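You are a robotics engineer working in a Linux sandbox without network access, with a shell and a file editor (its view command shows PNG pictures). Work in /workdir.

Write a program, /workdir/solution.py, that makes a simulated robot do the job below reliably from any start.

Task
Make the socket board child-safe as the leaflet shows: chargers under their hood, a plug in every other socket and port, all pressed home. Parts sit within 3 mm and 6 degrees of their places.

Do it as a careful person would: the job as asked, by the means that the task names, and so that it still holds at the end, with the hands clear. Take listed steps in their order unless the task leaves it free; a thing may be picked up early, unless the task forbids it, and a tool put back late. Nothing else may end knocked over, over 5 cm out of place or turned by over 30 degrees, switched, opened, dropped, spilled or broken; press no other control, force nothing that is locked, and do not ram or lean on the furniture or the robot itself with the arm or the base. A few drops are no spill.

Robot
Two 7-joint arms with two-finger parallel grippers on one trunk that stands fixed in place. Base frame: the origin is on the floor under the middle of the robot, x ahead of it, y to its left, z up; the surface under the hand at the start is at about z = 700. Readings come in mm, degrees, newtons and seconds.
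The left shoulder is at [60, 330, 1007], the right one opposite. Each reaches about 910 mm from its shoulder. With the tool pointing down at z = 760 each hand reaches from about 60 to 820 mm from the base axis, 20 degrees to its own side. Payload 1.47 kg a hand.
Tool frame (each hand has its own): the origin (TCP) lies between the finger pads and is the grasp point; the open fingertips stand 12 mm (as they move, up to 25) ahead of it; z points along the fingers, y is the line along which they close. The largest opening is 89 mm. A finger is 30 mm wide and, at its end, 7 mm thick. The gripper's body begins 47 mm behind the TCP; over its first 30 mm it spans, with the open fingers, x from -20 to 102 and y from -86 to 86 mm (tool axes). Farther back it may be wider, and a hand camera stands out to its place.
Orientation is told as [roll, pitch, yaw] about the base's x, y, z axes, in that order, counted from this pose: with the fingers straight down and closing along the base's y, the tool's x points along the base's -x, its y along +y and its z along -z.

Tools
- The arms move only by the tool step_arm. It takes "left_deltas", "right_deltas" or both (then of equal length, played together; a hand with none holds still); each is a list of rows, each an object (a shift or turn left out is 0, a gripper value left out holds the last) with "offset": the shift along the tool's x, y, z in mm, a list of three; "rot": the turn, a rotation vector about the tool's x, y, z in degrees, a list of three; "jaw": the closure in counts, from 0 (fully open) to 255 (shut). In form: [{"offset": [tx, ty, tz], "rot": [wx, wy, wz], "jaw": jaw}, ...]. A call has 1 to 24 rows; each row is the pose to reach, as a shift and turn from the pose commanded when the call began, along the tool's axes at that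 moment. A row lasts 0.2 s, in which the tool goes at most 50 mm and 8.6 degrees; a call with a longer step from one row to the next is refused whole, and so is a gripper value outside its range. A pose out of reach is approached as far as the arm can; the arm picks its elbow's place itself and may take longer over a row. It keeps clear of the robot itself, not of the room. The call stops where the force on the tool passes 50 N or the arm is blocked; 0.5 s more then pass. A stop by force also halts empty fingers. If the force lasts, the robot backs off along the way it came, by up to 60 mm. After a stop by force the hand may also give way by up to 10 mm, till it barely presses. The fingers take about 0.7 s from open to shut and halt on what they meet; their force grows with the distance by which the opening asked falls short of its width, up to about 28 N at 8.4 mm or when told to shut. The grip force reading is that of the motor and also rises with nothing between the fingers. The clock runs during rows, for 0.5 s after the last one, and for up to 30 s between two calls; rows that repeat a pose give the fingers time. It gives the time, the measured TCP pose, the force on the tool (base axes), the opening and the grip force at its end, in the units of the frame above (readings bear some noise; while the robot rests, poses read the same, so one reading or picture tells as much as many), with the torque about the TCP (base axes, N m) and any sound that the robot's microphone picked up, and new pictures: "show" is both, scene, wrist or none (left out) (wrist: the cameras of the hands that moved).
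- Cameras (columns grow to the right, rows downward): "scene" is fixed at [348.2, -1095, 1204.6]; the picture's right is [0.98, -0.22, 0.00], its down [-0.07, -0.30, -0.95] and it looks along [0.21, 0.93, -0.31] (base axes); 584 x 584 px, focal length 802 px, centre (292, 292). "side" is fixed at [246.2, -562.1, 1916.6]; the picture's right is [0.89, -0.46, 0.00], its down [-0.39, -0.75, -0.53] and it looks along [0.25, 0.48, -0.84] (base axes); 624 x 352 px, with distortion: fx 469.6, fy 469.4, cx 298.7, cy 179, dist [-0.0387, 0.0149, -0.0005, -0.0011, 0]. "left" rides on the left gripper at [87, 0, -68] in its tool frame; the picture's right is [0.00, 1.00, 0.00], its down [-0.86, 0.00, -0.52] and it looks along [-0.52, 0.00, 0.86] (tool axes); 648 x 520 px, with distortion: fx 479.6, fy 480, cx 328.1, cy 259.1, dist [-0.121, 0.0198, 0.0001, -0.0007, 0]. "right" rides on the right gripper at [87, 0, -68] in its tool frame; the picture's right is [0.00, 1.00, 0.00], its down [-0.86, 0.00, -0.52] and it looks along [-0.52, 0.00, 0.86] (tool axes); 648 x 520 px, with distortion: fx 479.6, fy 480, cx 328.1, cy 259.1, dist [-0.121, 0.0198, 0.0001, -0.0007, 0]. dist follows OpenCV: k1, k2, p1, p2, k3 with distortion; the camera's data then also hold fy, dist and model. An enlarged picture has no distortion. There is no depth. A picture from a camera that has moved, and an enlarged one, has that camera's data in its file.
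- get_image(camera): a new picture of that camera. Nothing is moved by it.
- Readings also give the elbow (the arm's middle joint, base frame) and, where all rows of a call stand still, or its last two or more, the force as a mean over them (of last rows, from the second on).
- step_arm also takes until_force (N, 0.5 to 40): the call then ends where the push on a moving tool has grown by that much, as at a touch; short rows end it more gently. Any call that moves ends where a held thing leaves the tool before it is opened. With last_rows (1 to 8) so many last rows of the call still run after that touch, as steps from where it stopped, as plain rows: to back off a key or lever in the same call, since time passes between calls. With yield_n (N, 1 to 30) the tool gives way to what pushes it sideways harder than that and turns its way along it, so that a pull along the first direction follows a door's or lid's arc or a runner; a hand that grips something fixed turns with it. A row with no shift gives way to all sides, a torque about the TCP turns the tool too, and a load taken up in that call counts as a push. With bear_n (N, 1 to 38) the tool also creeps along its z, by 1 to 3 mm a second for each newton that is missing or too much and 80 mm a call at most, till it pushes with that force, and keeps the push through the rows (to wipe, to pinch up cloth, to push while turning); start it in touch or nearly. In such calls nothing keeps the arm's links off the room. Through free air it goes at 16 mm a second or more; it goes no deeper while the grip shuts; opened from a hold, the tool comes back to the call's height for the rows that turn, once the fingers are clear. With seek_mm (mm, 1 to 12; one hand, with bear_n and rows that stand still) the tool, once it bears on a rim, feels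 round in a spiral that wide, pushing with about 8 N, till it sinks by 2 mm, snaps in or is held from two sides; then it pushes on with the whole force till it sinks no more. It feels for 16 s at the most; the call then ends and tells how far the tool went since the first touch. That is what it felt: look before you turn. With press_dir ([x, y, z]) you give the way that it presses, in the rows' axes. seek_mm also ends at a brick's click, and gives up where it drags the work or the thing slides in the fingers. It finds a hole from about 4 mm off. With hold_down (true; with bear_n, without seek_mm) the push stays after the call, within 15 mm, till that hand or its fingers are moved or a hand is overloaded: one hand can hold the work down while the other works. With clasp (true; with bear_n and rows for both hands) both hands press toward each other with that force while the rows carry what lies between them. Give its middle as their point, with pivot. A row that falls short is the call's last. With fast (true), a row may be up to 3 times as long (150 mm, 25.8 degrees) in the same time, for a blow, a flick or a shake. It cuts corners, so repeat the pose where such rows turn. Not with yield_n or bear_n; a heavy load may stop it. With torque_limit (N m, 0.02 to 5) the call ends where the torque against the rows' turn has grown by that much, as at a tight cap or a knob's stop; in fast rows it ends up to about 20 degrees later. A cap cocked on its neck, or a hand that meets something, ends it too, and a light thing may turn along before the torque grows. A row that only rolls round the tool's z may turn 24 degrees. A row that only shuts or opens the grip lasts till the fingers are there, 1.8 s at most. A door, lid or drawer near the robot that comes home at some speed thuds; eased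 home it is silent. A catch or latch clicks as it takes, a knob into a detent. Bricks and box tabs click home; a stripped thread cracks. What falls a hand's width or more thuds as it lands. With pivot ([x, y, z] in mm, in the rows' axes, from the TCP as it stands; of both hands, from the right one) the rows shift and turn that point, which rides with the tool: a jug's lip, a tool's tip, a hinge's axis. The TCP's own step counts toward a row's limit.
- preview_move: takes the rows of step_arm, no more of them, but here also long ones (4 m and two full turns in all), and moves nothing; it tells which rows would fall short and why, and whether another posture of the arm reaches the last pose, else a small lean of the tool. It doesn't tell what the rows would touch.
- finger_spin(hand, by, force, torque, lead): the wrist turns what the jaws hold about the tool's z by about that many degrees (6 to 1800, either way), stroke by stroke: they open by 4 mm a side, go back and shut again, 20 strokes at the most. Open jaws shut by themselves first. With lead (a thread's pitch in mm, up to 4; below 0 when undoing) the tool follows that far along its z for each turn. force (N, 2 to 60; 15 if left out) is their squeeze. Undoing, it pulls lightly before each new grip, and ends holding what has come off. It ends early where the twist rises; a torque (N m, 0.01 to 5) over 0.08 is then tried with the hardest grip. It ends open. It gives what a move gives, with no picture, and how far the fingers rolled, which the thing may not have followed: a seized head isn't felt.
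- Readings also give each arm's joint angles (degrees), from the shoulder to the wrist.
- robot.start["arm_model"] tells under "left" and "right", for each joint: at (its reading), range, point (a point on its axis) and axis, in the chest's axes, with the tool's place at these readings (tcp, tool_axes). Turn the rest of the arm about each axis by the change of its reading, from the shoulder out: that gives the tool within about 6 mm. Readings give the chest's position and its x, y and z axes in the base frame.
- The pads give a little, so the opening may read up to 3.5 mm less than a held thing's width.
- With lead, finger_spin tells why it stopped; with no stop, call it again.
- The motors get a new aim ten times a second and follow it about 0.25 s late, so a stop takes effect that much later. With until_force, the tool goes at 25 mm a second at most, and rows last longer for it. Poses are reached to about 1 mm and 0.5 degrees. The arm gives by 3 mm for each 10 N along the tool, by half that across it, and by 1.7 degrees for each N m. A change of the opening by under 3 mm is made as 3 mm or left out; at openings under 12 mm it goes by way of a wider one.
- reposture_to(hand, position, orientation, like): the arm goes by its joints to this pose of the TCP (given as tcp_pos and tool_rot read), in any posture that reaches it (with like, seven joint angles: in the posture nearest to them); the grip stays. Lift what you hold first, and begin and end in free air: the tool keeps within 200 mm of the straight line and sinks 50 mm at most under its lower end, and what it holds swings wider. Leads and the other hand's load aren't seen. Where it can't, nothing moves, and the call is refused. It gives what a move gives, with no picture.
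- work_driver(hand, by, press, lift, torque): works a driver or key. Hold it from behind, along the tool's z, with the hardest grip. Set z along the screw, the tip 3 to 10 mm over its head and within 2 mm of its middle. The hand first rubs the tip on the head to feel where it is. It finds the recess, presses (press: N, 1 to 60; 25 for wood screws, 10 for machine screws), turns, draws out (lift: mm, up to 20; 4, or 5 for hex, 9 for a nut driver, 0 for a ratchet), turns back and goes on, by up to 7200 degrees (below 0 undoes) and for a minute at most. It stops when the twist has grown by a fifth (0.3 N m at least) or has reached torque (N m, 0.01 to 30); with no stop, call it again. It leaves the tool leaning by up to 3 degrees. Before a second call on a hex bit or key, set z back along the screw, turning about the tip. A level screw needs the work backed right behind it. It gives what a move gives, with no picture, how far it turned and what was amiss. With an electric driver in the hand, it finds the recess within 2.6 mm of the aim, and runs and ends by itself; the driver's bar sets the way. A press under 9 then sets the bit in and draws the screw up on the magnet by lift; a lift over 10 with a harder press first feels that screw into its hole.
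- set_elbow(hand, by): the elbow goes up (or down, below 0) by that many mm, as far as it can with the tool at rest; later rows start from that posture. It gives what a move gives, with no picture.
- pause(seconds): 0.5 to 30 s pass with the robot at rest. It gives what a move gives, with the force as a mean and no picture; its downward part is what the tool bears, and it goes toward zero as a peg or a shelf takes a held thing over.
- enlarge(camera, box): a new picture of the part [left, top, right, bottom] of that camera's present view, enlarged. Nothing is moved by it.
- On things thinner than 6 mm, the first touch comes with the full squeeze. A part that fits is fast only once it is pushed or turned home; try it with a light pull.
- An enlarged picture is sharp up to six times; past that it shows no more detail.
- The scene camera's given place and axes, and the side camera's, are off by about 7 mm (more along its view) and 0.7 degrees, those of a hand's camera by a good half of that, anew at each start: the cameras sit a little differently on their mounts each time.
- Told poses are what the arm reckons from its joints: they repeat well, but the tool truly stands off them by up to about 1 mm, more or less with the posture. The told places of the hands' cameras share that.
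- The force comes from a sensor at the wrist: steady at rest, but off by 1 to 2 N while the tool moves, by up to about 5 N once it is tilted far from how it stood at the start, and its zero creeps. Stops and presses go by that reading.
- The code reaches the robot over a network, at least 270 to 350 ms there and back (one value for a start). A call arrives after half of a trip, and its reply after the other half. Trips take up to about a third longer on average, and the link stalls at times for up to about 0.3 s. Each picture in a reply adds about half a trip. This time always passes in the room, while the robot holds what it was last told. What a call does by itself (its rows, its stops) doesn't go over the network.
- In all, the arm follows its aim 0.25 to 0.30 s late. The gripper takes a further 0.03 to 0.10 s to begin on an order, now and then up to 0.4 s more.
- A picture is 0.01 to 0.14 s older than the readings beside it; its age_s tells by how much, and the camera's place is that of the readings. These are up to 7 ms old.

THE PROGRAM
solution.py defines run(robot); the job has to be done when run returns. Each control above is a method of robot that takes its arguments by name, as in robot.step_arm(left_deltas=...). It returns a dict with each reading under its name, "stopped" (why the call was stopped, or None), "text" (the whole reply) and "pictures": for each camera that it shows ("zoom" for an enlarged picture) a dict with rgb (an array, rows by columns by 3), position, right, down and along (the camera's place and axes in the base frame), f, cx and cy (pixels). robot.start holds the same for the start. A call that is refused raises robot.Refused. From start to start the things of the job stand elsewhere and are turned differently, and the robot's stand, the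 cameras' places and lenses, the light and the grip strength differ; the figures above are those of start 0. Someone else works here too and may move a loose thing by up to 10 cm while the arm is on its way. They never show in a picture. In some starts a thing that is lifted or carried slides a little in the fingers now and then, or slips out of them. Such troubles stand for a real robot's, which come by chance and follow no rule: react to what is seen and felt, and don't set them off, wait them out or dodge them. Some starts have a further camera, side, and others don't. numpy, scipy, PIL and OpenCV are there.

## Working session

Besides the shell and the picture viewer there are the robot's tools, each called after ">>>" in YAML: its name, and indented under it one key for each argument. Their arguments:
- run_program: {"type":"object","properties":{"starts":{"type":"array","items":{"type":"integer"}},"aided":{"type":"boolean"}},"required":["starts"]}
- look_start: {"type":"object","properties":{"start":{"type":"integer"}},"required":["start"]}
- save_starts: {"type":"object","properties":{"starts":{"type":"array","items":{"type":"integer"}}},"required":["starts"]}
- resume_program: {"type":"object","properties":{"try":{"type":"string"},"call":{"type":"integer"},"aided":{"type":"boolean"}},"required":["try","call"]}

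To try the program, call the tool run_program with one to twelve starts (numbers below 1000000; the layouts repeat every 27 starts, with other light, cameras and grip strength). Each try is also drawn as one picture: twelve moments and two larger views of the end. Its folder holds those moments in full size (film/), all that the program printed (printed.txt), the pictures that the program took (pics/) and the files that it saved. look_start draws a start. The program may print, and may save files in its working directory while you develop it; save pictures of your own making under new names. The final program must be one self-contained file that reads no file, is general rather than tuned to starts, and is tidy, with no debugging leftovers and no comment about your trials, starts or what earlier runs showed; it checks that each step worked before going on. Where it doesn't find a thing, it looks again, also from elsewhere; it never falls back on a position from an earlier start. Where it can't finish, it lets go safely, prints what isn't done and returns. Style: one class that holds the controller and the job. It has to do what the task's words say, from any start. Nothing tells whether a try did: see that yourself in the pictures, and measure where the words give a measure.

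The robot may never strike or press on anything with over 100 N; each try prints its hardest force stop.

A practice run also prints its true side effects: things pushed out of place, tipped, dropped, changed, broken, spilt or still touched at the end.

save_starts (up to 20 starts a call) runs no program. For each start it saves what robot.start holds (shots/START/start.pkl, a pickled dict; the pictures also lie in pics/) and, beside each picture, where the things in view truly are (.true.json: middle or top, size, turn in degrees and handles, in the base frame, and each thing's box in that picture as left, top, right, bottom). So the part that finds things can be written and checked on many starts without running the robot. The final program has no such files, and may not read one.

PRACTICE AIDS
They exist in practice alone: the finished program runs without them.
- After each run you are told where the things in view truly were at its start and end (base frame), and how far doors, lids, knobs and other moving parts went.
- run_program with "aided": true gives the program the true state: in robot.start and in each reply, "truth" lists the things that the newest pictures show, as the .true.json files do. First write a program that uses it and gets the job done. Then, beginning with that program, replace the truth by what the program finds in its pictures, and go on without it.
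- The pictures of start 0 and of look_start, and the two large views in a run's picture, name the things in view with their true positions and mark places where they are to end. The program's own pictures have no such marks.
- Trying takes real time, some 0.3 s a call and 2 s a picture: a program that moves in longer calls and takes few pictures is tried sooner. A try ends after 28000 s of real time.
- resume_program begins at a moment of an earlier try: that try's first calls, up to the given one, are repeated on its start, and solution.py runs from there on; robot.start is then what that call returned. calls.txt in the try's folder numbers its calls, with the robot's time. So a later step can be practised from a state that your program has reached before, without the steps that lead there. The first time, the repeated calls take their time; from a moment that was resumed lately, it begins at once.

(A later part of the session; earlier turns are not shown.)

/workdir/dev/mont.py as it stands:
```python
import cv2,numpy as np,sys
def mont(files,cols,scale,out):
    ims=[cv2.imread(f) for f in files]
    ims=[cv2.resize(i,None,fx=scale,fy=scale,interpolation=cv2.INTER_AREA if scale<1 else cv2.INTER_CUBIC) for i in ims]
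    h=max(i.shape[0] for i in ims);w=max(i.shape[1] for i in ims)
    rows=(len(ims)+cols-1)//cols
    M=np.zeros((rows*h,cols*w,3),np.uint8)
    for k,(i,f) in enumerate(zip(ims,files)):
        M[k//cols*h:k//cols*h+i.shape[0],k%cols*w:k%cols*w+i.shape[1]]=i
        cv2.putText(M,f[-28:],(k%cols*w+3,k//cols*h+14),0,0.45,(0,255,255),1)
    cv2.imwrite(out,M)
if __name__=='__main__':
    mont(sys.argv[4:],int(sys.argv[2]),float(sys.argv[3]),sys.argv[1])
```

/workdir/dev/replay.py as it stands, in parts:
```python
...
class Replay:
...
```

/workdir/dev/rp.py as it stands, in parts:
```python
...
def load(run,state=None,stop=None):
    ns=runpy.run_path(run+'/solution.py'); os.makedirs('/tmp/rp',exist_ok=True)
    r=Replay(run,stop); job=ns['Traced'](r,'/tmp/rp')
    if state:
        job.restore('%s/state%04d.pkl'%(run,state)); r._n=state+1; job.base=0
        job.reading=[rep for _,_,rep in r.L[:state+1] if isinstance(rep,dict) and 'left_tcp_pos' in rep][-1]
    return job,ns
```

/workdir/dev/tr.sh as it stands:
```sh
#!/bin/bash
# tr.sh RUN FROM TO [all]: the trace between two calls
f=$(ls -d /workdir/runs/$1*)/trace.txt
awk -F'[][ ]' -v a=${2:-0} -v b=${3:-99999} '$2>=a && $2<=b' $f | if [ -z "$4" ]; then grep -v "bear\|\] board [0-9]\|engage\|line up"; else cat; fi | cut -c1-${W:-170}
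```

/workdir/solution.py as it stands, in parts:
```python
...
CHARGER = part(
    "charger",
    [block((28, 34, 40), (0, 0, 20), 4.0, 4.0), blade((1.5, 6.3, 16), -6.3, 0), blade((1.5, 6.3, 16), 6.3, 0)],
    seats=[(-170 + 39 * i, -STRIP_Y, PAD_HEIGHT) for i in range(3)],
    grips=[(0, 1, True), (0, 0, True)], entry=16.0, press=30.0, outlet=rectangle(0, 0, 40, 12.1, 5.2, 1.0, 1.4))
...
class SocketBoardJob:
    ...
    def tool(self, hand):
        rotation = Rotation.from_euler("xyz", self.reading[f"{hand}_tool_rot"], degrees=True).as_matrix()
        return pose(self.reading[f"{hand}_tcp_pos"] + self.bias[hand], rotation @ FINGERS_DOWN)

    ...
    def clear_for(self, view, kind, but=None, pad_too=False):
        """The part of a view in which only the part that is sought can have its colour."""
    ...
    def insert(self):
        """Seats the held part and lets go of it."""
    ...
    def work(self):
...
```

```bash
cd /workdir/dev; ./tr.sh 022_start28 650 740 | cut -c1-170;  ./tr.sh 022_start31 669 840 | cut -c1-170; cat show.py
```

```text
[650 1099] seated charger [607.8, 160.6, 784.2] tilt 0 yaw -90 share 0.96 [0.03, -0.02, -1.07]
[650 1099] === deliver hood [ 840. -323.  738.]
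[651 1104] straighten left [ 22.  28.  -7. 101.   5.  52. 104.]
[659 1117] inspect hood [837.3, -326.4, 741.4] tilt 90 yaw -30 share 0.94
[659 1117] plan right w 44.0 skew 0 seat 0 cost 7.1 pitch 23 end [607.9, 161.7, 757.5] tilt 0 tooltilt 22
[663 1126] before the grasp hood [837.2, -326.9, 740.7] tilt 90 yaw -30 share 0.99
[667 1133] in hand hood [836.5, -329.5, 782.4] tilt 93 yaw -29 share 0.18 moved [-0.5, 0.1, -1.8] [0.5, 2.7, -0.6]
[667 1133] SETBACK the hood is not to be made out in the fingers
[668 1136] STOP stopped in row 1 (right hand): the held thing left the tool; the commanded pose is now the measured one [ 1.2 -0.7 -2. ]
[682 1158] straighten right [  9.  13.  27.  80. -27.  63.  40.]
[691 1167] listed [('hood', [836, -330, 741])]
[691 1167] === deliver hood [ 836. -330.  741.]
[692 1176] straighten left [ 18.  13.  15.  80. -23.  60.  38.]
[703 1193] inspect hood [835.6, -330.4, 741.2] tilt 90 yaw -28 share 0.92
[703 1193] plan right w 44.0 skew 0 seat 0 cost 8.7 pitch 38 end [607.9, 162.0, 758.5] tilt 1 tooltilt 38
[707 1201] before the grasp hood [835.6, -331.0, 740.8] tilt 90 yaw -29 share 0.97
[711 1208] in hand hood [835.2, -330.8, 781.3] tilt 90 yaw -28 share 0.89 moved [0.3, -0.4, 0.5] [0.3, 0.0, -0.0]
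[715 1215] in hand hood [606.9, 161.7, 851.7] tilt 1 yaw 90 share 0.99 moved [-0.1, -0.4, 0.3] [-0.6, 0.3, -0.0]
[719 1221] in hand hood [604.3, 162.3, 799.2] tilt 1 yaw 90 share 0.95 moved [0.0, 0.2, -0.2] [0.2, -0.2, -0.0]
[735 1255] seated hood [607.2, 161.4, 787.2] tilt 0 yaw 90 share 0.93 [0.12, 0.06, 0.99]
[738 1267] straighten right [  66.   42.  -21.   87.  -32.   34. -104.]
[669 1077] seated charger [664.3, 48.8, 784.5] tilt 1 yaw 156 share 0.97 [0.05, -0.05, -0.86]
[669 1077] === deliver hood [ 804. -404.  744.]
[670 1082] straighten left [24. 49.  1. 67. -1. 66.  1.]
[678 1096] inspect hood [803.9, -404.5, 742.0] tilt 90 yaw -143 share 0.90
[678 1096] plan right w 44.0 skew 0 seat 0 cost 7.2 pitch 38 end [701.2, 32.6, 757.9] tilt 1 tooltilt 38
[684 1108] before the grasp hood [804.0, -404.2, 741.6] tilt 90 yaw -143 share 1.00
[688 1116] in hand hood [803.5, -404.2, 781.4] tilt 90 yaw -143 share 0.94 moved [1.6, -0.3, 0.3] [0.0, 0.1, -0.1]
[692 1121] in hand hood [699.9, 32.5, 849.3] tilt 1 yaw 156 share 0.96 moved [0.1, -0.3, -0.6] [-0.1, -0.1, -0.0]
[695 1127] board lost
[695 1127] SETBACK the board is not where it was
[701 1140] === deliver hood [ 805. -405.  742.]
[713 1158] inspect hood [804.1, -405.0, 741.6] tilt 90 yaw -143 share 0.88
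[713 1158] plan right w 44.0 skew -10 seat 0 cost 9.0 pitch 23 end [700.8, 31.7, 758.0] tilt 1 tooltilt 23
[716 1167] before the grasp hood [804.2, -404.9, 741.2] tilt 90 yaw -143 share 1.00
[720 1174] in hand hood [802.4, -400.0, 777.9] tilt 90 yaw -152 share 0.20 moved [-4.2, -0.2, -3.0] [0.4, 0.2, -0.3]
[720 1174] SETBACK the hood is not to be made out in the fingers
[723 1180] STOP stopped in row 4 (right hand): the held thing left the tool; the commanded pose is now the measured one [-1.3 -0.1 -1.1]
[735 1199] straighten right [  8.  12.  26.  82. -26.  60.  40.]
[744 1208] listed [('hood', [809, -408, 743])]
[744 1208] === deliver hood [ 809. -408.  743.]
[745 1217] straighten left [ 18.  12.  15.  82. -23.  60.  38.]
[756 1235] inspect hood [808.6, -408.1, 741.6] tilt 90 yaw -137 share 0.89
[756 1235] plan right w 44.0 skew 10 seat 0 cost 10.2 pitch 38 end [701.2, 32.9, 760.4] tilt 1 tooltilt 37
[759 1242] before the grasp hood [808.6, -408.0, 741.7] tilt 90 yaw -137 share 1.00
[763 1250] in hand hood [812.5, -411.2, 775.0] tilt 79 yaw -127 share 0.28 moved [4.4, 0.1, 5.0] [-0.1, -10.5, 0.2]
[763 1250] SETBACK the hood is not to be made out in the fingers
[767 1258] STOP stopped in row 9 (right hand): the force on the tool changed by as much as was asked; the commanded pose now lies on the row's line, as far along as the t
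[769 1260] === deliver hood [ 808. -410.  742.]
[781 1279] inspect hood [806.2, -415.7, 741.8] tilt 90 yaw -145 share 0.87
[781 1279] plan right w 74.0 skew 0 seat R cost 4.0 pitch 90 end [826.9, -363.9, 742.0] tilt 90 tooltilt 30
[798 1311] inspect hood [809.6, -338.7, 741.9] tilt 90 yaw -145 share 0.88
[798 1311] plan right w 44.0 skew 0 seat 0 cost 5.9 pitch 23 end [701.2, 32.9, 760.4] tilt 1 tooltilt 22
[804 1323] before the grasp hood [809.4, -338.7, 741.4] tilt 90 yaw -145 share 1.00
[808 1330] in hand hood [809.0, -339.0, 780.2] tilt 90 yaw -145 share 1.00 moved [0.6, -0.3, 0.9] [0.1, 0.1, -0.2]
[812 1336] in hand hood [699.6, 33.9, 851.7] tilt 1 yaw 156 share 0.92 moved [-0.2, 0.1, 0.0] [-0.0, 0.1, -0.0]
[816 1341] in hand hood [700.4, 33.0, 800.4] tilt 0 yaw 157 share 0.97 moved [0.3, -0.3, -0.5] [-0.3, -0.5, -0.1]
[831 1368] seated hood [700.5, 31.8, 788.0] tilt 0 yaw 157 share 0.91 [0.2, 0.28, 0.9]
[832 1374] straighten right [ 14.  44.  16.  76.   5.  45. 135.]
import sys,glob
from mont import mont
run=sys.argv[1]; files=[]
for n in sys.argv[2:]: files+=sorted(glob.glob('%s/v%04d*.jpg'%(run,int(n))))
cols=min(4,len(files)); mont(files,cols,0.7 if cols>2 else 1,'/workdir/dev/m1.png')
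```

```bash
cd /workdir/dev; python - <<'E'
import glob
from mont import mont
R='/workdir/runs/022_start'
files=[]
for r,ns in (('28',[663,667,711]),('31',[688,720,763]),('33',[222]),('35',[529])):
    for n in ns: files+=sorted(glob.glob('%s%s/v%04d*.jpg'%(R,r,n)))
mont(files,4,0.6,'/workdir/dev/m1.png')
E
```

```text
(no output)
```

View /workdir/dev/m1.png

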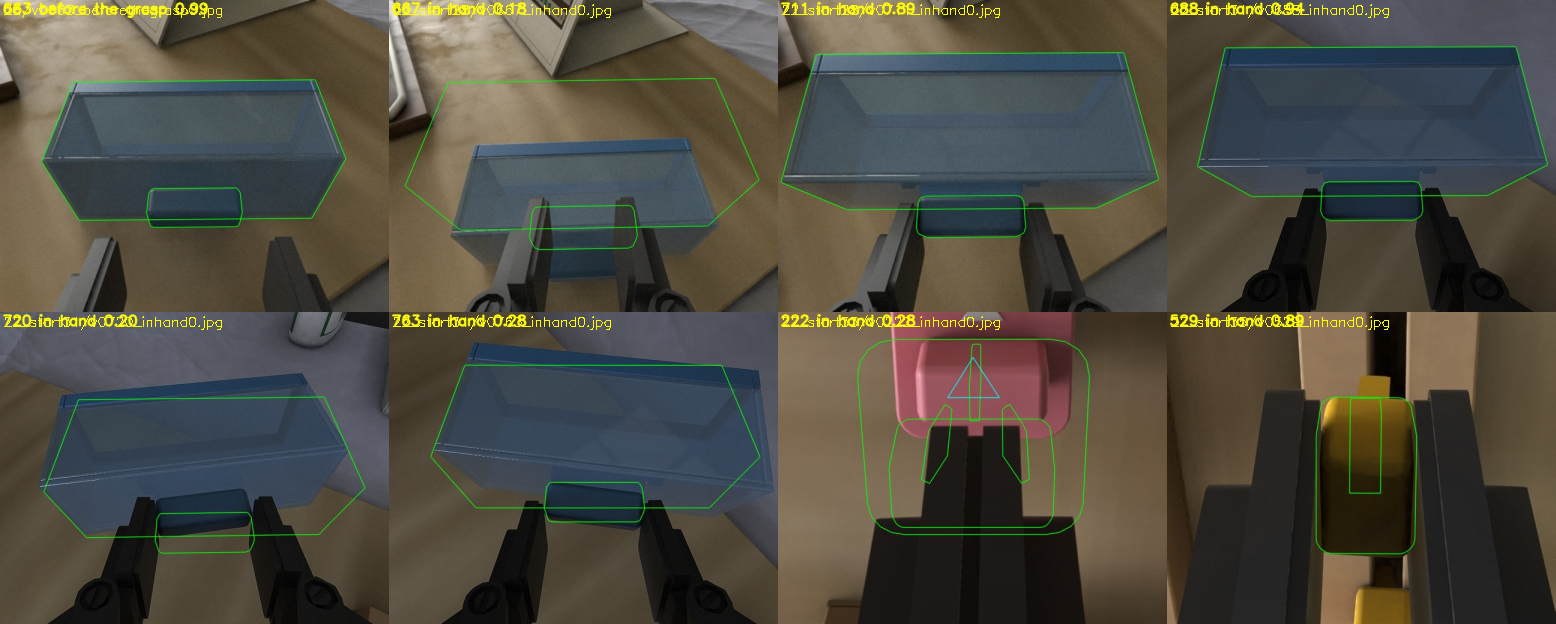

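```bash
cd /workdir/runs; grep -A3 -E "plan .* skew -?[1-9]" 0{1,2}*/trace.txt | cut -c1-170 | grep -v "before the grasp" | head -60
```

```text
020_start3/trace.txt:[480 1406] plan left w 18.0 skew 10 seat None cost 16.2 pitch 30 end [630.0, 180.0, 724.6] tilt 0 tooltilt 30
020_start3/trace.txt-[482 1419] straighten right [ -33.   35.   49.  110.  -29.   32. -125.]
020_start3/trace.txt-[492 1436] in hand port plug [693.2, -160.7, 760.9] tilt 91 yaw -171 share 0.59 moved [1.9, -0.0, 4.2] [0.3, 2.2, -0.2]
--
022_start29/trace.txt:[735 1157] plan left w 44.0 skew 20 seat 0 cost 10.2 pitch 30 end [373.5, 121.6, 753.9] tilt 1 tooltilt 30
022_start29/trace.txt-[736 1165] straighten right [   5.   27.   18.   89.   -3.   47. -132.]
022_start29/trace.txt-[744 1180] SETBACK the fingers did not close on the hood as planned
--
022_start31/trace.txt:[151 262] plan left w 12.0 skew -10 seat 2 cost 8.4 pitch 30 end [591.0, -13.9, 757.0] tilt 1 tooltilt 30
022_start31/trace.txt-[158 278] in hand three-pin plug [740.0, 309.0, 774.7] tilt 60 yaw -40 share 0.97 moved [-0.1, 0.5, -0.8] [-0.4, 0.2, 0.3]
022_start31/trace.txt-[163 286] board 0.99 363/192 [0.58, -0.2, -0.36] [0.2, -0.02, -0.04]
--
022_start31/trace.txt:[459 750] plan right w 18.0 skew 20 seat None cost 17.8 pitch 30 end [594.6, -192.2, 724.7] tilt 0 tooltilt 30
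022_start31/trace.txt-[466 764] in hand port plug [596.8, -196.1, 761.5] tilt 89 yaw -12 share 0.98 moved [3.2, -0.3, 4.5] [0.5, -0.1, -0.5]
022_start31/trace.txt-[471 773] in hand port plug [594.8, -192.2, 752.0] tilt 1 yaw 150 share 1.00 moved [-0.5, 0.1, 0.4] [0.1, 0.6, -0.1]
--
022_start31/trace.txt:[713 1158] plan right w 44.0 skew -10 seat 0 cost 9.0 pitch 23 end [700.8, 31.7, 758.0] tilt 1 tooltilt 23
022_start31/trace.txt-[720 1174] in hand hood [802.4, -400.0, 777.9] tilt 90 yaw -152 share 0.20 moved [-4.2, -0.2, -3.0] [0.4, 0.2, -0.3]
022_start31/trace.txt-[720 1174] SETBACK the hood is not to be made out in the fingers
--
022_start31/trace.txt:[756 1235] plan right w 44.0 skew 10 seat 0 cost 10.2 pitch 38 end [701.2, 32.9, 760.4] tilt 1 tooltilt 37
022_start31/trace.txt-[763 1250] in hand hood [812.5, -411.2, 775.0] tilt 79 yaw -127 share 0.28 moved [4.4, 0.1, 5.0] [-0.1, -10.5, 0.2]
022_start31/trace.txt-[763 1250] SETBACK the hood is not to be made out in the fingers
--
022_start35/trace.txt:[768 1236] plan left w 14.0 skew -20 seat 0 cost 7.9 pitch 23 end [554.2, 79.4, 757.2] tilt 0 tooltilt 22
022_start35/trace.txt-[776 1256] SETBACK the fingers did not close on the hood as planned
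022_start35/trace.txt-[776 1256] === deliver hood [811.  80. 782.]
--
022_start35/trace.txt:[787 1276] plan left w 14.0 skew -20 seat 0 cost 7.9 pitch 23 end [554.2, 79.4, 757.2] tilt 0 tooltilt 22
022_start35/trace.txt-[794 1291] SETBACK the fingers did not close on the hood as planned
022_start35/trace.txt-[794 1291] === deliver hood [826.  77. 782.]
--
022_start35/trace.txt:[803 1307] plan left w 14.0 skew -20 seat 0 cost 7.9 pitch 23 end [554.2, 79.4, 757.2] tilt 0 tooltilt 22
022_start35/trace.txt-[813 1329] SETBACK the fingers did not close on the hood as planned
```

```bash
cd /workdir/dev; ./tr.sh 022_start35 356 575 all | cut -c1-150 | grep -v "^\[[0-9 ]*\] board [01].[0-9]* [0-9/]* \[-\?0\.[0-9]*, -\?0\.[0-9]*, -\?0\.[0-9]*\]" | uniq | head -120
```

```text
[356 592] seated two-pin plug [520.7, -91.8, 764.4] tilt 1 yaw -102 share 1.00 [-0.47, -0.16, 0.69]
[356 592] === deliver port plug [ 542. -420.  744.]
[362 601] inspect port plug [541.7, -419.6, 741.2] tilt 3 yaw 90 share 0.80
[362 601] plan right w 13.0 skew 0 seat 0 cost 1.5 pitch 0 end [512.1, -135.6, 757.6] tilt 0 tooltilt 0
[365 605] before the grasp port plug [541.9, -419.5, 741.2] tilt 3 yaw 90 share 1.00
[369 612] in hand port plug [540.0, -418.9, 779.8] tilt 1 yaw 90 share 1.00 moved [-3.0, 0.1, 1.2] [0.2, 1.5, -0.2]
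[373 616] in hand port plug [511.8, -136.1, 796.9] tilt 0 yaw 79 share 0.99 moved [-0.4, 0.1, 0.3] [0.0, 0.1, -0.0]
[376 619] in hand port plug [512.8, -134.8, 777.8] tilt 0 yaw 78 share 1.00 moved [-0.1, 0.0, 0.0] [0.0, 0.3, 0.0]
[376 619] line up 1.0 0.5
[377 623] engage [0.6, -0.5, -3.1] [-1.2, -0.4, 2.9]
[378 624] bear 5.6 [-0.1, -0.5, -0.5] [-1.6, -0.7, 11.8] None
[379 626] bear 5.6 [-0.1, 0.6, -0.1] [-3.8, -1.7, 21.7] None
[380 628] bear 3.7 [-0.0, -0.1, -0.2] [-2.5, -1.0, 25.3] None
[381 630] bear -12.0 [-0.2, 0.5, 0.2] [0.9, 0.5, 7.2] None
[382 632] bear -4.3 [0.2, -0.2, 0.2] [-0.3, 1.6, 1.0] None
[383 633] bear -0.0 [-0.1, -0.7, -0.3] [0.4, 0.9, 0.9] None
[385 635] in hand port plug [512.8, -135.6, 785.6] tilt 1 yaw 78 share 1.00 moved [0.0, -0.1, -0.1] [-0.0, 0.2, 0.1]
[388 637] in hand port plug [513.9, -136.2, 776.6] tilt 0 yaw 79 share 0.97 moved [0.0, -0.0, -0.0] [0.0, -0.1, -0.0]
[388 637] line up 0.9 0.3
[389 641] engage [0.9, 0.0, -2.5] [-0.1, -0.3, 3.0]
[390 643] bear 3.0 [0.0, 0.0, 0.0] [-1.5, -0.7, 9.4] None
[390 643] engage [0.9, 0.0, -2.5] [-1.5, -0.7, 9.4]
[391 645] bear -5.9 [-0.1, 0.2, 0.0] [0.3, -0.1, 0.6] None
[392 651] STOP stopped in row 1 (right hand): it sank and bears again, or is held from two sides; the commanded pose is now the measured one [0.9 1.5 
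[392 651] engage [-0.0, 3.8, -8.0] [0.7, 0.8, 1.7]
[393 653] bear 5.6 [0.2, -0.5, 0.2] [-1.5, -0.3, 9.1] None
[394 655] bear 5.6 [0.2, 0.1, 0.2] [0.1, 0.0, 11.9] snap
[395 657] bear -7.6 [-0.3, 0.3, -0.3] [2.6, -0.4, 0.2] None
[399 659] seated port plug [510.7, -135.9, 762.0] tilt 1 yaw 79 share 1.00 [0.1, 0.88, -1.41]
[399 659] === deliver port plug [ 588. -419.  741.]
[405 669] inspect port plug [587.5, -419.6, 740.7] tilt 4 yaw 89 share 0.79
[405 669] plan right w 13.0 skew 0 seat 2 cost 1.6 pitch 0 end [499.8, -195.1, 757.4] tilt 0 tooltilt 0
[408 673] before the grasp port plug [587.8, -419.0, 741.4] tilt 2 yaw 89 share 0.96
[412 680] in hand port plug [588.0, -418.9, 780.2] tilt 2 yaw 89 share 0.92 moved [-0.9, 0.6, 0.6] [-0.6, -1.5, 0.3]
[416 683] in hand port plug [499.9, -195.3, 797.4] tilt 0 yaw 78 share 0.96 moved [-0.9, -0.1, 0.8] [-0.3, -0.4, 0.2]
[419 686] in hand port plug [501.7, -194.3, 777.1] tilt 1 yaw 78 share 0.94 moved [-0.2, -0.1, 0.2] [-0.2, 0.5, 0.2]
[419 686] line up 0.6 0.8
[420 690] engage [0.7, -0.5, -3.1] [-0.6, -0.5, 4.2]
[421 692] bear 5.6 [-0.2, -0.5, -0.5] [-2.7, -1.4, 13.3] None
[422 694] bear 5.6 [-0.4, 0.2, 0.1] [-4.8, -0.5, 23.3] None
[423 696] bear 2.6 [-0.1, 0.7, -0.1] [-0.1, 0.2, 23.8] None
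[424 698] bear 2.2 [-0.0, 0.7, -0.3] [-0.2, -0.6, 27.1] None
[425 699] bear -12.0 [0.1, 0.3, 0.1] [2.6, 1.2, 8.8] None
[426 701] bear -5.5 [0.1, -0.7, 0.1] [0.1, 0.1, 1.0] None
[427 703] bear -0.0 [0.2, -0.7, 0.1] [0.3, -0.1, 1.1] None
[429 704] in hand port plug [501.2, -194.4, 784.6] tilt 0 yaw 79 share 1.00 moved [-0.2, -0.3, 0.0] [0.2, 0.2, -0.2]
[432 707] in hand port plug [500.8, -194.8, 776.5] tilt 0 yaw 79 share 0.99 moved [-0.1, -0.1, 0.1] [0.0, -0.1, -0.1]
[432 707] line up 0.7 0.3
[433 710] engage [0.9, -0.8, -3.2] [-0.1, -0.2, 2.3]
[434 712] bear 5.6 [-0.2, -0.5, 0.5] [-3.3, 0.3, 12.7] None
[435 714] bear 5.6 [-0.1, 0.4, -0.1] [-2.4, -0.9, 20.3] None
[436 716] bear 4.7 [-0.1, 0.6, -0.1] [-2.9, -1.7, 28.2] None
[437 717] bear -12.0 [0.2, 0.3, -0.1] [1.5, 1.2, 7.0] None
[438 719] bear -4.2 [-0.0, -0.6, 0.3] [0.9, 1.4, 1.0] None
[439 721] bear -0.0 [0.4, -0.7, -0.2] [-0.3, 0.2, 0.3] None
[441 723] in hand port plug [502.2, -194.7, 785.0] tilt 0 yaw 79 share 1.00 moved [0.3, 0.1, -0.4] [-0.0, 0.1, -0.1]
[444 725] in hand port plug [500.5, -194.4, 776.8] tilt 0 yaw 79 share 0.97 moved [-0.2, 0.0, 0.2] [0.1, -0.0, -0.1]
[444 725] line up 1.0 0.1
[445 729] engage [-0.2, 0.4, -3.4] [-0.4, -0.2, 1.6]
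[446 730] bear 5.6 [-0.1, 0.0, -0.0] [-3.2, -0.8, 11.7] None
[447 732] bear 5.6 [-0.2, 0.2, -0.0] [-4.2, -0.6, 21.5] None
[448 734] bear 3.9 [-0.3, 0.7, -0.0] [-2.4, -1.2, 26.7] None
[449 736] bear -12.0 [0.1, 0.7, -0.0] [1.2, 2.1, 3.5] None
[450 737] bear -1.8 [-0.1, -0.7, 0.0] [0.6, 2.6, 1.3] None
[452 739] in hand port plug [501.2, -195.9, 784.7] tilt 0 yaw 79 share 1.00 moved [0.1, -0.1, -0.1] [0.2, 0.0, 0.0]
[452 739] SETBACK the port plug does not go in
[458 750] === deliver port plug [ 634. -419.  745.]
[464 757] inspect port plug [633.9, -419.5, 741.5] tilt 0 yaw 90 share 0.86
[464 757] plan right w 13.0 skew 0 seat 2 cost 1.5 pitch 0 end [499.9, -195.0, 757.2] tilt 0 tooltilt 0
[467 762] before the grasp port plug [634.2, -419.5, 741.8] tilt 1 yaw 90 share 0.99
[471 768] in hand port plug [633.2, -420.2, 780.6] tilt 1 yaw 90 share 0.95 moved [-2.9, 0.1, 1.5] [-0.3, -0.5, 0.2]
[475 773] in hand port plug [501.6, -194.7, 796.5] tilt 1 yaw 79 share 0.97 moved [-0.8, 0.1, 0.9] [-0.1, -0.6, 0.0]
[478 776] in hand port plug [501.3, -195.3, 777.0] tilt 1 yaw 78 share 0.99 moved [-0.2, -0.1, 0.2] [-0.1, 0.2, 0.1]
[478 776] line up 1.1 0.5
[479 780] engage [1.2, 0.3, -3.6] [-0.8, -0.3, 2.9]
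[480 782] bear 5.6 [-0.7, -0.3, -0.0] [-2.1, 0.4, 10.5] None
[481 784] bear 5.6 [-0.3, 0.3, -0.0] [-4.0, -0.5, 20.7] None
[482 785] bear 4.4 [-0.1, 0.4, -0.0] [-1.9, -0.9, 26.6] None
[483 787] bear -12.0 [0.4, 0.4, -0.2] [0.4, 0.2, 3.7] None
[484 789] bear -1.9 [0.2, -0.7, -0.2] [-0.1, 0.1, 1.4] None
[486 792] in hand port plug [500.8, -195.1, 785.1] tilt 0 yaw 79 share 0.97 moved [0.1, -0.0, -0.2] [0.1, 0.3, -0.0]
[489 794] in hand port plug [501.6, -195.5, 777.0] tilt 0 yaw 79 share 0.99 moved [-0.1, -0.0, 0.1] [0.1, -0.1, -0.1]
[489 794] line up 0.8 0.2
[490 797] engage [0.2, 1.1, -3.3] [-0.6, 0.0, 2.3]
[491 799] bear 5.6 [0.0, 0.0, 0.0] [-3.0, -0.4, 11.7] None
[492 801] bear 5.6 [-0.1, 0.2, -0.0] [-2.2, -0.6, 20.4] None
[493 802] bear 4.6 [-0.1, 0.6, -0.0] [-2.2, -0.9, 26.3] None
[494 804] bear -12.0 [-0.0, 0.3, -0.0] [0.9, 1.5, 4.0] None
[495 806] bear -2.1 [0.0, -0.7, -0.1] [0.3, 2.8, 1.5] None
[496 808] bear -0.4 [0.0, -0.4, -0.1] [-0.8, -1.3, 1.2] None
[498 810] in hand port plug [501.3, -194.8, 785.1] tilt 0 yaw 79 share 0.99 moved [0.3, 0.0, -0.4] [-0.0, 0.1, -0.0]
[501 812] in hand port plug [501.4, -195.2, 776.8] tilt 1 yaw 79 share 0.99 moved [-0.4, -0.0, 0.5] [-0.0, 0.0, 0.0]
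[501 812] line up 0.4 0.5
[502 816] engage [0.1, -0.1, -3.4] [-0.7, -0.2, 4.6]
[503 817] bear 5.6 [-0.1, -0.5, 0.5] [-4.0, -1.0, 14.6] None
[504 819] bear 5.6 [-0.2, 0.2, -0.1] [-2.6, -1.1, 23.0] None
[505 821] bear 2.8 [-0.3, 0.6, -0.0] [-1.2, -0.3, 26.4] None
[506 823] bear -12.0 [-0.1, 0.6, -0.0] [1.5, 0.7, 6.1] None
[507 824] bear -3.6 [0.2, -0.6, -0.1] [0.2, 1.3, 0.8] None
[508 826] bear 0.1 [0.2, -0.7, -0.1] [0.1, -0.2, 1.4] None
[510 828] in hand port plug [501.5, -195.8, 784.9] tilt 0 yaw 79 share 0.99 moved [0.2, 0.0, -0.2] [0.2, 0.1, -0.2]
[510 828] SETBACK the port plug does not go in
[516 840] === deliver port plug [ 680. -420.  744.]
[522 846] inspect port plug [679.5, -419.6, 740.7] tilt 5 yaw 90 share 0.85
[522 846] plan right w 13.0 skew 0 seat 2 cost 1.7 pitch 0 end [500.2, -195.2, 757.3] tilt 0 tooltilt 0
[525 851] before the grasp port plug [679.9, -418.9, 741.2] tilt 4 yaw 89 share 0.84
[529 857] in hand port plug [682.1, -418.4, 784.9] tilt 23 yaw 89 share 0.89 moved [3.1, 0.1, -2.5] [-0.1, -22.8, 0.3]
[529 857] SETBACK no free seat can be reached with the port plug held so
[535 869] === deliver port plug [ 588. -419.  741.]
[544 882] inspect port plug [590.5, -418.8, 741.5] tilt 2 yaw 89 share 0.74
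[544 882] plan right w 18.0 skew 0 seat 1 cost 2.0 pitch 0 end [506.1, -165.8, 757.2] tilt 0 tooltilt 0
[547 887] before the grasp port plug [590.2, -418.8, 741.4] tilt 1 yaw 89 share 0.80
[551 894] in hand port plug [590.1, -419.6, 781.7] tilt 1 yaw 89 share 0.99 moved [0.9, 0.2, -0.4] [-0.2, -0.1, 0.1]
[557 902] in hand port plug [506.8, -165.9, 796.9] tilt 0 yaw -101 share 1.00 moved [-1.0, -0.0, 1.2] [-0.1, -0.1, -0.1]
[560 906] in hand port plug [506.8, -164.3, 777.8] tilt 0 yaw -101 share 1.00 moved [-0.2, -0.0, 0.2] [-0.1, 0.1, 0.0]
[560 906] line up 0.7 0.4
[561 910] engage [1.2, -0.2, -3.2] [-1.4, -3.0, 4.6]
[562 911] bear 5.6 [0.7, -0.2, 0.1] [-1.4, -0.6, 7.2] None
[563 913] bear 5.6 [-0.3, 0.1, -0.1] [0.3, 0.1, 8.1] snap
[564 915] bear 5.6 [-0.4, 0.4, -0.1] [-0.4, -0.9, 17.0] None
```

```bash
cd /workdir/dev; cat util.py | head -70; python - <<'E'
import glob
from mont import mont
R='/workdir/runs/022_start'
files=[]
for r,ns in (('35',[365,369,376,419,551,560]),):
    for n in ns: files+=sorted(glob.glob('%s%s/v%04d*.jpg'%(R,r,n)))
mont(files,3,0.8,'/workdir/dev/m1.png')
E
python - <<'E'
import json,glob
f=sorted(glob.glob('/workdir/shots/*/pics/*scene.true.json')+glob.glob('/workdir/shots/*/*scene.true.json'))[0]
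d=json.load(open(f)); d=d if isinstance(d,list) else d.get('things',d)
seen=set()
for t in d:
    if t['name'] not in seen: seen.add(t['name']); print(t)
E
```

```text
import sys; sys.path.insert(0,'/workdir/dev')
from sol import *
import sol, pickle, time, logs, glob
np.set_printoptions(precision=2,suppress=True,linewidth=170)
TRUTH=pickle.load(open('/workdir/dev/truth.pkl','rb'))
def true_board(s):
    b=[x for x in TRUTH[s%27] if x['name']=='socket board'][0]
    R=about(2,b['yaw']); return pose(np.array(b['centre'])+R@[-1,-11,17.5],R)
def told_mounts(start):
    out={}
    for h in ('left','right'):
        R=Rotation.from_euler('xyz',start[h+'_tool_rot'],degrees=True).as_matrix()@FINGERS_DOWN
        out[h]=inverse(pose(start[h+'_tcp_pos'],R))@told_frame(start['pictures'][h])
    return out
def views_of(run):
    L=logs.load(run); M=told_mounts(L[0][2]); out=[]; last=L[0][2]
    for k,(name,kw,rep) in enumerate(L):
        if not isinstance(rep,dict): continue
        if 'left_finger_gap' in rep: last=rep
        if name in('get_image','enlarge'):
            h=kw['camera']; p=list(logs.decode(rep)['pictures'].values())[0]
            v=view_of(p,h,M[h],last[h+'_finger_gap']); v.hand=h; v.zoom=name=='enlarge'; v.call=k
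            out.append(develop(v,M[h],np.zeros(3),np.ones(3)))
    return out,M
def bgr(v,gain=1): return np.clip(v.rgb[:,:,::-1]*gain,0,255).astype(np.uint8).copy()
def dots(im,px,col,r=1):
    for p in px:
        if abs(p).max()<5000: cv2.circle(im,(int(p[0]*8),int(p[1]*8)),int(r*8),col,-1,cv2.LINE_AA,3)
def tile(ims,cols,scale=1,out='/workdir/dev/m1.png'):
    ims=[cv2.resize(i,None,fx=scale,fy=scale,interpolation=cv2.INTER_AREA if scale<1 else cv2.INTER_CUBIC) for i in ims]
    ims=[i if i.ndim==3 else cv2.cvtColor(i,cv2.COLOR_GRAY2BGR) for i in ims]
    h=max(i.shape[0] for i in ims);w=max(i.shape[1] for i in ims)
    M=np.zeros(((len(ims)+cols-1)//cols*h,cols*w,3),np.uint8)
    for k,i in enumerate(ims): M[k//cols*h:k//cols*h+i.shape[0],k%cols*w:k%cols*w+i.shape[1]]=i
    cv2.imwrite(out,M)
def label(im,t): cv2.putText(im,t,(4,16),0,0.55,(0,255,255),1,cv2.LINE_AA); return im
def draw(im,v,kind,frame,col=(0,255,0)):
    for p in kind.pieces:
        h=cv2.convexHull(np.int32(np.clip(project(v,apply(frame,p.points)),-9999,9999)*8)); cv2.polylines(im,[h],True,col,1,cv2.LINE_AA,3)
    if kind.mark is not None: cv2.polylines(im,[np.int32(project(v,apply(frame,kind.mark))*8)],True,(255,255,0),1,cv2.LINE_AA,3)
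def cutview(v,P,half,size=200):
    sc=size/(2*half/grain(v,P)); sh=size/2-sc*project(v,P)
    im=cv2.warpAffine(bgr(v),np.c_[np.eye(2)*sc,sh],(size,size),flags=cv2.INTER_CUBIC)
    return im,SimpleNamespace(f=v.f*sc,centre=v.centre*sc+sh,camera=v.camera)
def describe(kind,f):
    return '%s tilt %.0f yaw %.0f'%(np.round(middle_of(kind,f),1),angle_between(f[:3,2],UP),np.degrees(np.arctan2(f[1,0],f[0,0])))
KIND={k.name:k for k in LEAFLET_ORDER}
def load_sets(run):
    D=pickle.load(open(run+'/sets.pkl','rb')); V,M=views_of(run)
    for v in V: develop(v,D['mount'][v.hand],np.zeros(3),D['white'][v.hand])
    return D,{v.call:v for v in V}
import gzip
def state_of(run,call):
    f=[f for f in sorted(glob.glob(run+'/state*.pkl')) if int(f[-8:-4])<=call][-1]
    return SimpleNamespace(**pickle.load(gzip.open(f)))
_L={}
def view_at(run,call,S):
    if run not in _L: _L[run]=logs.load(run)
    L=_L[run]; name,kw,rep=L[call]; h=kw['camera']
    last=[r for _,_,r in L[:call+1] if isinstance(r,dict) and 'left_finger_gap' in r][-1]
    v=view_of(list(logs.decode(rep)['pictures'].values())[0],h,S.told_mount[h],last[h+'_finger_gap']); v.hand=h
    return develop(v,S.mount[h],S.bias[h],S.white[h])
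def job_at(run,call):
    S=state_of(run,call); job=SocketBoardJob.__new__(SocketBoardJob); job.__dict__.update(vars(S))
    job.loose=[SimpleNamespace(**{**i,'kind':KIND[i['kind']]}) for i in S.loose]
    return job
def say_plan(kind,frame,c):
    return None if c is None else '%s w%.0f sk%d seat %s cost %.1f pitch %.0f picktilt %.0f endtilt %.0f end %s'%(c.hand,c.width,c.skew,c.seat,c.cost,angle_between(c.grasp[:3,2],-UP),angle_between((frame@c.grasp)[:3,2],-UP),angle_between((c.end@c.grasp)[:3,2],-UP),describe(kind,c.end))
{'name': 'socket board', 'centre': [619.0, 78.0, 739.0], 'size': [430.0, 200.0, 50.0], 'yaw': -22.0, 'tilt': 0, 'foot_top_z': [712.0, 766.0], 'box': [145, 314, 428, 387]}
{'name': 'wall charger', 'centre': [536.0, 405.0, 747.0], 'size': [28.0, 34.0, 56.0], 'yaw': -90.0, 'tilt': 0, 'foot_top_z': [719.0, 775.0], 'box': [205, 268, 224, 292]}
{'name': 'three-pin safety plug', 'centre': [533.0, 308.0, 735.0], 'size': [36.0, 36.0, 34.0], 'yaw': -90.0, 'tilt': 0, 'foot_top_z': [718.0, 752.0], 'box': [209, 294, 230, 308]}
{'name': 'two-pin safety plug', 'centre': [550.0, -245.0, 735.0], 'size': [30.0, 22.0, 33.0], 'yaw': -90.0, 'tilt': 0, 'foot_top_z': [719.0, 752.0], 'box': [287, 428, 308, 450]}
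{'name': 'port plug', 'centre': [541.0, -320.0, 738.0], 'size': [13.0, 18.0, 24.0], 'yaw': -90.0, 'tilt': 0, 'foot_top_z': [726.0, 750.0], 'box': [296, 461, 314, 479]}
```

View /workdir/dev/m1.png

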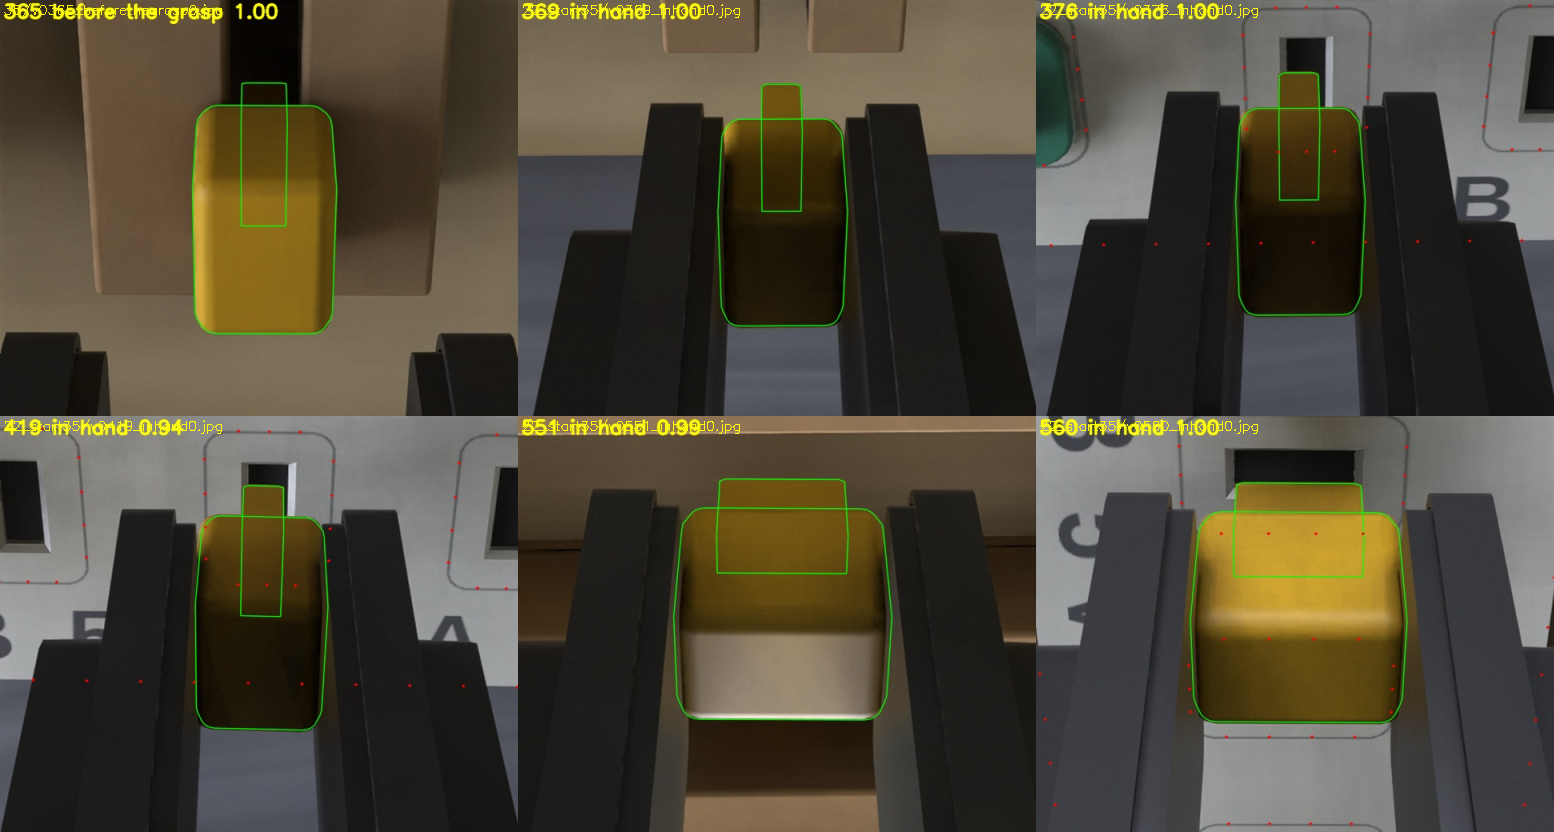

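```bash
cd /workdir/dev; cat replay.py logs.py; cat sm.py
```

```text
import logs
class Diverged(BaseException): pass
class Replay:
    class Refused(Exception): pass
    def __init__(s,run,stop=None):
        s.L=logs.load(run); s.start=logs.decode(s.L[0][2]); s._n=1; s.stop=stop
    def __getattr__(s,name):
        def call(**kw):
            if s._n>=len(s.L) or (s.stop and s._n>=s.stop): raise Diverged('end at %d'%s._n)
            n,k,rep=s.L[s._n]
            if n!=name: raise Diverged('call %d: %s instead of %s'%(s._n,name,n))
            s._n+=1
            if isinstance(rep,str): raise s.Refused(rep)
            return logs.decode(rep)
        return call
import pickle,cv2,glob
def load(run):
    out=[]
    with open(run+'/log.pkl','rb') as f:
        while True:
            try: name,kw,rep=pickle.load(f)
            except EOFError: break
            out.append((name,kw,rep))
    return out
def decode(rep):
    rep=dict(rep); rep['pictures']={k:{**p,'rgb':cv2.imdecode(p['rgb'],1)} for k,p in rep['pictures'].items()}
    return rep
# one line per delivered part
import sys,re,glob
for run in sys.argv[1:]:
  for d in sorted(glob.glob('/workdir/runs/%s*'%run)):
    print('#',d.split('/')[-1]); cur=None; out=[]
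    for l in open(d+'/trace.txt'):
        m=re.match(r'\[(\d+) (\d+)\] (.*)',l.strip())
        if not m: continue
        c,t,x=m.groups(); g=lambda p:re.search(p,x)[1]
        if x.startswith('==='): out.append('\n%s %s'%(c,x[12:17].strip()))
        elif x.startswith('listed'):
            n=re.findall(r"\('(\w)(\w)",x); out.append('L%s'%''.join(str(sum(a+b==k for a,b in n)) for k in('th','tw','po','ch','ho')))
        elif x.startswith('inspect'): out.append('i%s/t%s'%(g(r'share (\S+)')[-3:],g(r'tilt (\S+)')))
        elif x.startswith('plan None'): out.append('NOPLAN')
        elif x.startswith('plan'): out.append('%s:w%s,p%s%s>%s'%(x[5].upper(),g(r' w (\d+)'),g(r'pitch (\S+)'),'' if g(r'skew (\S+)')=='0' else ',sk'+g(r'skew (\S+)'),g(r'seat (\S+)')[0]))
        elif x.startswith('before'):
            if float(g(r'share (\S+)'))<0.7: out.append('b'+g(r'share (\S+)'))
        elif x.startswith('in hand'):
            mv,rt=[eval(a) for a in re.findall(r'\[[^\]]*\]',x)[1:3]]; s=float(g(r'share (\S+)'))
            if s<0.7 or max(map(abs,mv))>2.5 or max(map(abs,rt))>3: out.append('h%s(%.0f,%.0f|%.0f)@%s'%(g(r'share (\S+)')[-3:],mv[0],mv[2],rt[1],c))
        elif x.startswith('seated'): out.append('S%.1f/%s'%(eval(re.findall(r'\[[^\]]*\]',x)[1])[2],g(r'share (\S+)')[-3:]))
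        elif x.startswith('bear'):
            if x.endswith('snap'): out.append('snap')
        elif x.startswith('STOP'):
            if 'sank' in x or 'felt' in x: out.append('seek')
            elif 'as was asked' not in x: out.append('STOP@%s(%s)'%(c,x[28:70]))
        elif x.startswith('SETBACK'): out.append('!!@%s %s!!'%(c,x[8:]))
        elif x.startswith('NO ROUTE'): out.append('NOROUTE@'+c)
        elif x.startswith('HEARD'): out.append(x+'@'+c)
        elif x.startswith('board lost'): out.append('bl')
        elif x.startswith('final'): out.append(x)
    print(' '.join(out))
```

```bash
cd /workdir/dev; mkdir -p held; cat > collect_held.py <<'E'
import sys,pickle,os; sys.path.insert(0,'/workdir/dev')
run=sys.argv[1]
src=open(run+'/solution.py').read().split('import pickle, time as _time')[0]
exec(src)
from replay import *
out=[]
class J(SocketBoardJob):
    def keep(s,what,kind,view,expected,**k):
        out.append(dict(what=what,kind=kind.name,call=s.robot._n-1,rgb=cv2.imencode('.png',np.uint8(np.clip(view.rgb,0,255)))[1],f=view.f,centre=view.centre,hand=view.hand,gap=view.gap,told_tool=view.told_tool,
            mount=s.mount[view.hand],bias=s.bias[view.hand],white=s.white[view.hand],expected=expected,board=s.board,**k))
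    def note(s,what,*a):
        if what=='in hand':
            kind,frame,share,views=a; h=s.held; h.count=getattr(h,'count',0)+1
            if h.count==1: h.first=h.frame
            s.keep(what,kind,views[0],views[0].tool@h.frame,found=frame,share=share,contact=h.contact,count=h.count,first=h.first,width=h.width,
                   clear=np.packbits(views[0].clear if kind is CHARGER else s.clear_for(views[0],kind)))
        if what=='before the grasp':
            kind,frame,share,views=a; item=s.cur
            s.keep(what,kind,views[0],item.frame,found=frame,share=share,clear=np.packbits(s.clear_for(views[0],kind,item)))
    def last_look(s,hand,item,b): s.cur=item; super().last_look(hand,item,b)
try: J(Replay(run)).work()
except Diverged as e: print(e)
pickle.dump(out,open('held/%s.pkl'%os.path.basename(run),'wb')); print(run,len(out))
E
time (ls -d /workdir/runs/02[12]_* | OMP_NUM_THREADS=1 xargs -P2 -n1 python collect_held.py 2>&1 | grep -v Setback)
```

```text
Traceback (most recent call last):
  File "/workdir/dev/collect_held.py", line 21, in <module>
    try: J(Replay(run)).work()
           ~~~~~~^^^^^
  File "/workdir/dev/replay.py", line 6, in __init__
    s.L=logs.load(run); s.start=logs.decode(s.L[0][2]); s._n=1; s.stop=stop
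        ~~~~~~~~~^^^^^
  File "/workdir/dev/logs.py", line 4, in load
    with open(run+'/log.pkl','rb') as f:
              ~~~^~~~~~~~~~~
TypeError: unsupported operand type(s) for +: 'function' and 'str'
Traceback (most recent call last):
  File "/workdir/dev/collect_held.py", line 21, in <module>
    try: J(Replay(run)).work()
           ~~~~~~^^^^^
  File "/workdir/dev/replay.py", line 6, in __init__
    s.L=logs.load(run); s.start=logs.decode(s.L[0][2]); s._n=1; s.stop=stop
        ~~~~~~~~~^^^^^
  File "/workdir/dev/logs.py", line 4, in load
    with open(run+'/log.pkl','rb') as f:
              ~~~^~~~~~~~~~~
TypeError: unsupported operand type(s) for +: 'function' and 'str'
Traceback (most recent call last):
  File "/workdir/dev/collect_held.py", line 21, in <module>
    try: J(Replay(run)).work()
           ~~~~~~^^^^^
  File "/workdir/dev/replay.py", line 6, in __init__
    s.L=logs.load(run); s.start=logs.decode(s.L[0][2]); s._n=1; s.stop=stop
        ~~~~~~~~~^^^^^
  File "/workdir/dev/logs.py", line 4, in load
    with open(run+'/log.pkl','rb') as f:
              ~~~^~~~~~~~~~~
TypeError: unsupported operand type(s) for +: 'function' and 'str'
Traceback (most recent call last):
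  File "/workdir/dev/collect_held.py", line 21, in <module>
    try: J(Replay(run)).work()
           ~~~~~~^^^^^
  File "/workdir/dev/replay.py", line 6, in __init__
    s.L=logs.load(run); s.start=logs.decode(s.L[0][2]); s._n=1; s.stop=stop
        ~~~~~~~~~^^^^^
  File "/workdir/dev/logs.py", line 4, in load
    with open(run+'/log.pkl','rb') as f:
              ~~~^~~~~~~~~~~
TypeError: unsupported operand type(s) for +: 'function' and 'str'
Traceback (most recent call last):
  File "/workdir/dev/collect_held.py", line 21, in <module>
    try: J(Replay(run)).work()
           ~~~~~~^^^^^
  File "/workdir/dev/replay.py", line 6, in __init__
    s.L=logs.load(run); s.start=logs.decode(s.L[0][2]); s._n=1; s.stop=stop
        ~~~~~~~~~^^^^^
  File "/workdir/dev/logs.py", line 4, in load
    with open(run+'/log.pkl','rb') as f:
              ~~~^~~~~~~~~~~
TypeError: unsupported operand type(s) for +: 'function' and 'str'
Traceback (most recent call last):
  File "/workdir/dev/collect_held.py", line 21, in <module>
    try: J(Replay(run)).work()
           ~~~~~~^^^^^
  File "/workdir/dev/replay.py", line 6, in __init__
    s.L=logs.load(run); s.start=logs.decode(s.L[0][2]); s._n=1; s.stop=stop
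        ~~~~~~~~~^^^^^
  File "/workdir/dev/logs.py", line 4, in load
    with open(run+'/log.pkl','rb') as f:
              ~~~^~~~~~~~~~~
TypeError: unsupported operand type(s) for +: 'function' and 'str'
Traceback (most recent call last):
  File "/workdir/dev/collect_held.py", line 21, in <module>
    try: J(Replay(run)).work()
           ~~~~~~^^^^^
  File "/workdir/dev/replay.py", line 6, in __init__
    s.L=logs.load(run); s.start=logs.decode(s.L[0][2]); s._n=1; s.stop=stop
        ~~~~~~~~~^^^^^
  File "/workdir/dev/logs.py", line 4, in load
    with open(run+'/log.pkl','rb') as f:
              ~~~^~~~~~~~~~~
TypeError: unsupported operand type(s) for +: 'function' and 'str'
Traceback (most recent call last):
  File "/workdir/dev/collect_held.py", line 21, in <module>
    try: J(Replay(run)).work()
           ~~~~~~^^^^^
  File "/workdir/dev/replay.py", line 6, in __init__
    s.L=logs.load(run); s.start=logs.decode(s.L[0][2]); s._n=1; s.stop=stop
        ~~~~~~~~~^^^^^
  File "/workdir/dev/logs.py", line 4, in load
    with open(run+'/log.pkl','rb') as f:
              ~~~^~~~~~~~~~~
TypeError: unsupported operand type(s) for +: 'function' and 'str'
Traceback (most recent call last):
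  File "/workdir/dev/collect_held.py", line 21, in <module>
    try: J(Replay(run)).work()
           ~~~~~~^^^^^
  File "/workdir/dev/replay.py", line 6, in __init__
    s.L=logs.load(run); s.start=logs.decode(s.L[0][2]); s._n=1; s.stop=stop
        ~~~~~~~~~^^^^^
  File "/workdir/dev/logs.py", line 4, in load
    with open(run+'/log.pkl','rb') as f:
              ~~~^~~~~~~~~~~
TypeError: unsupported operand type(s) for +: 'function' and 'str'
real	0m3.604s
user	0m5.878s
sys	0m0.593s
```

```bash
cd /workdir/dev; sed -i 's/^run=sys.argv\[1\]/RUN=sys.argv[1]/; s/open(run+/open(RUN+/; s/Replay(run)/Replay(RUN)/; s/basename(run)/basename(RUN)/; s/print(run,/print(RUN,/' collect_held.py
time (ls -d /workdir/runs/02[12]_* | OMP_NUM_THREADS=1 xargs -P2 -n1 python collect_held.py 2>&1 | grep -v Setback | tail -20)
```

```text
All parts are seated.
/workdir/runs/021_start3 75
All parts are seated.
/workdir/runs/021_start0 84
All parts are seated.
/workdir/runs/021_start7 71
All parts are seated.
/workdir/runs/022_start28 74
All parts are seated.
/workdir/runs/022_start29 89
All parts are seated.
/workdir/runs/022_start32 68
All parts are seated.
/workdir/runs/022_start31 85
end at 814
/workdir/runs/022_start35 92
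All parts are seated.
/workdir/runs/022_start33 80
real	7m58.651s
user	15m26.395s
sys	0m7.104s
```

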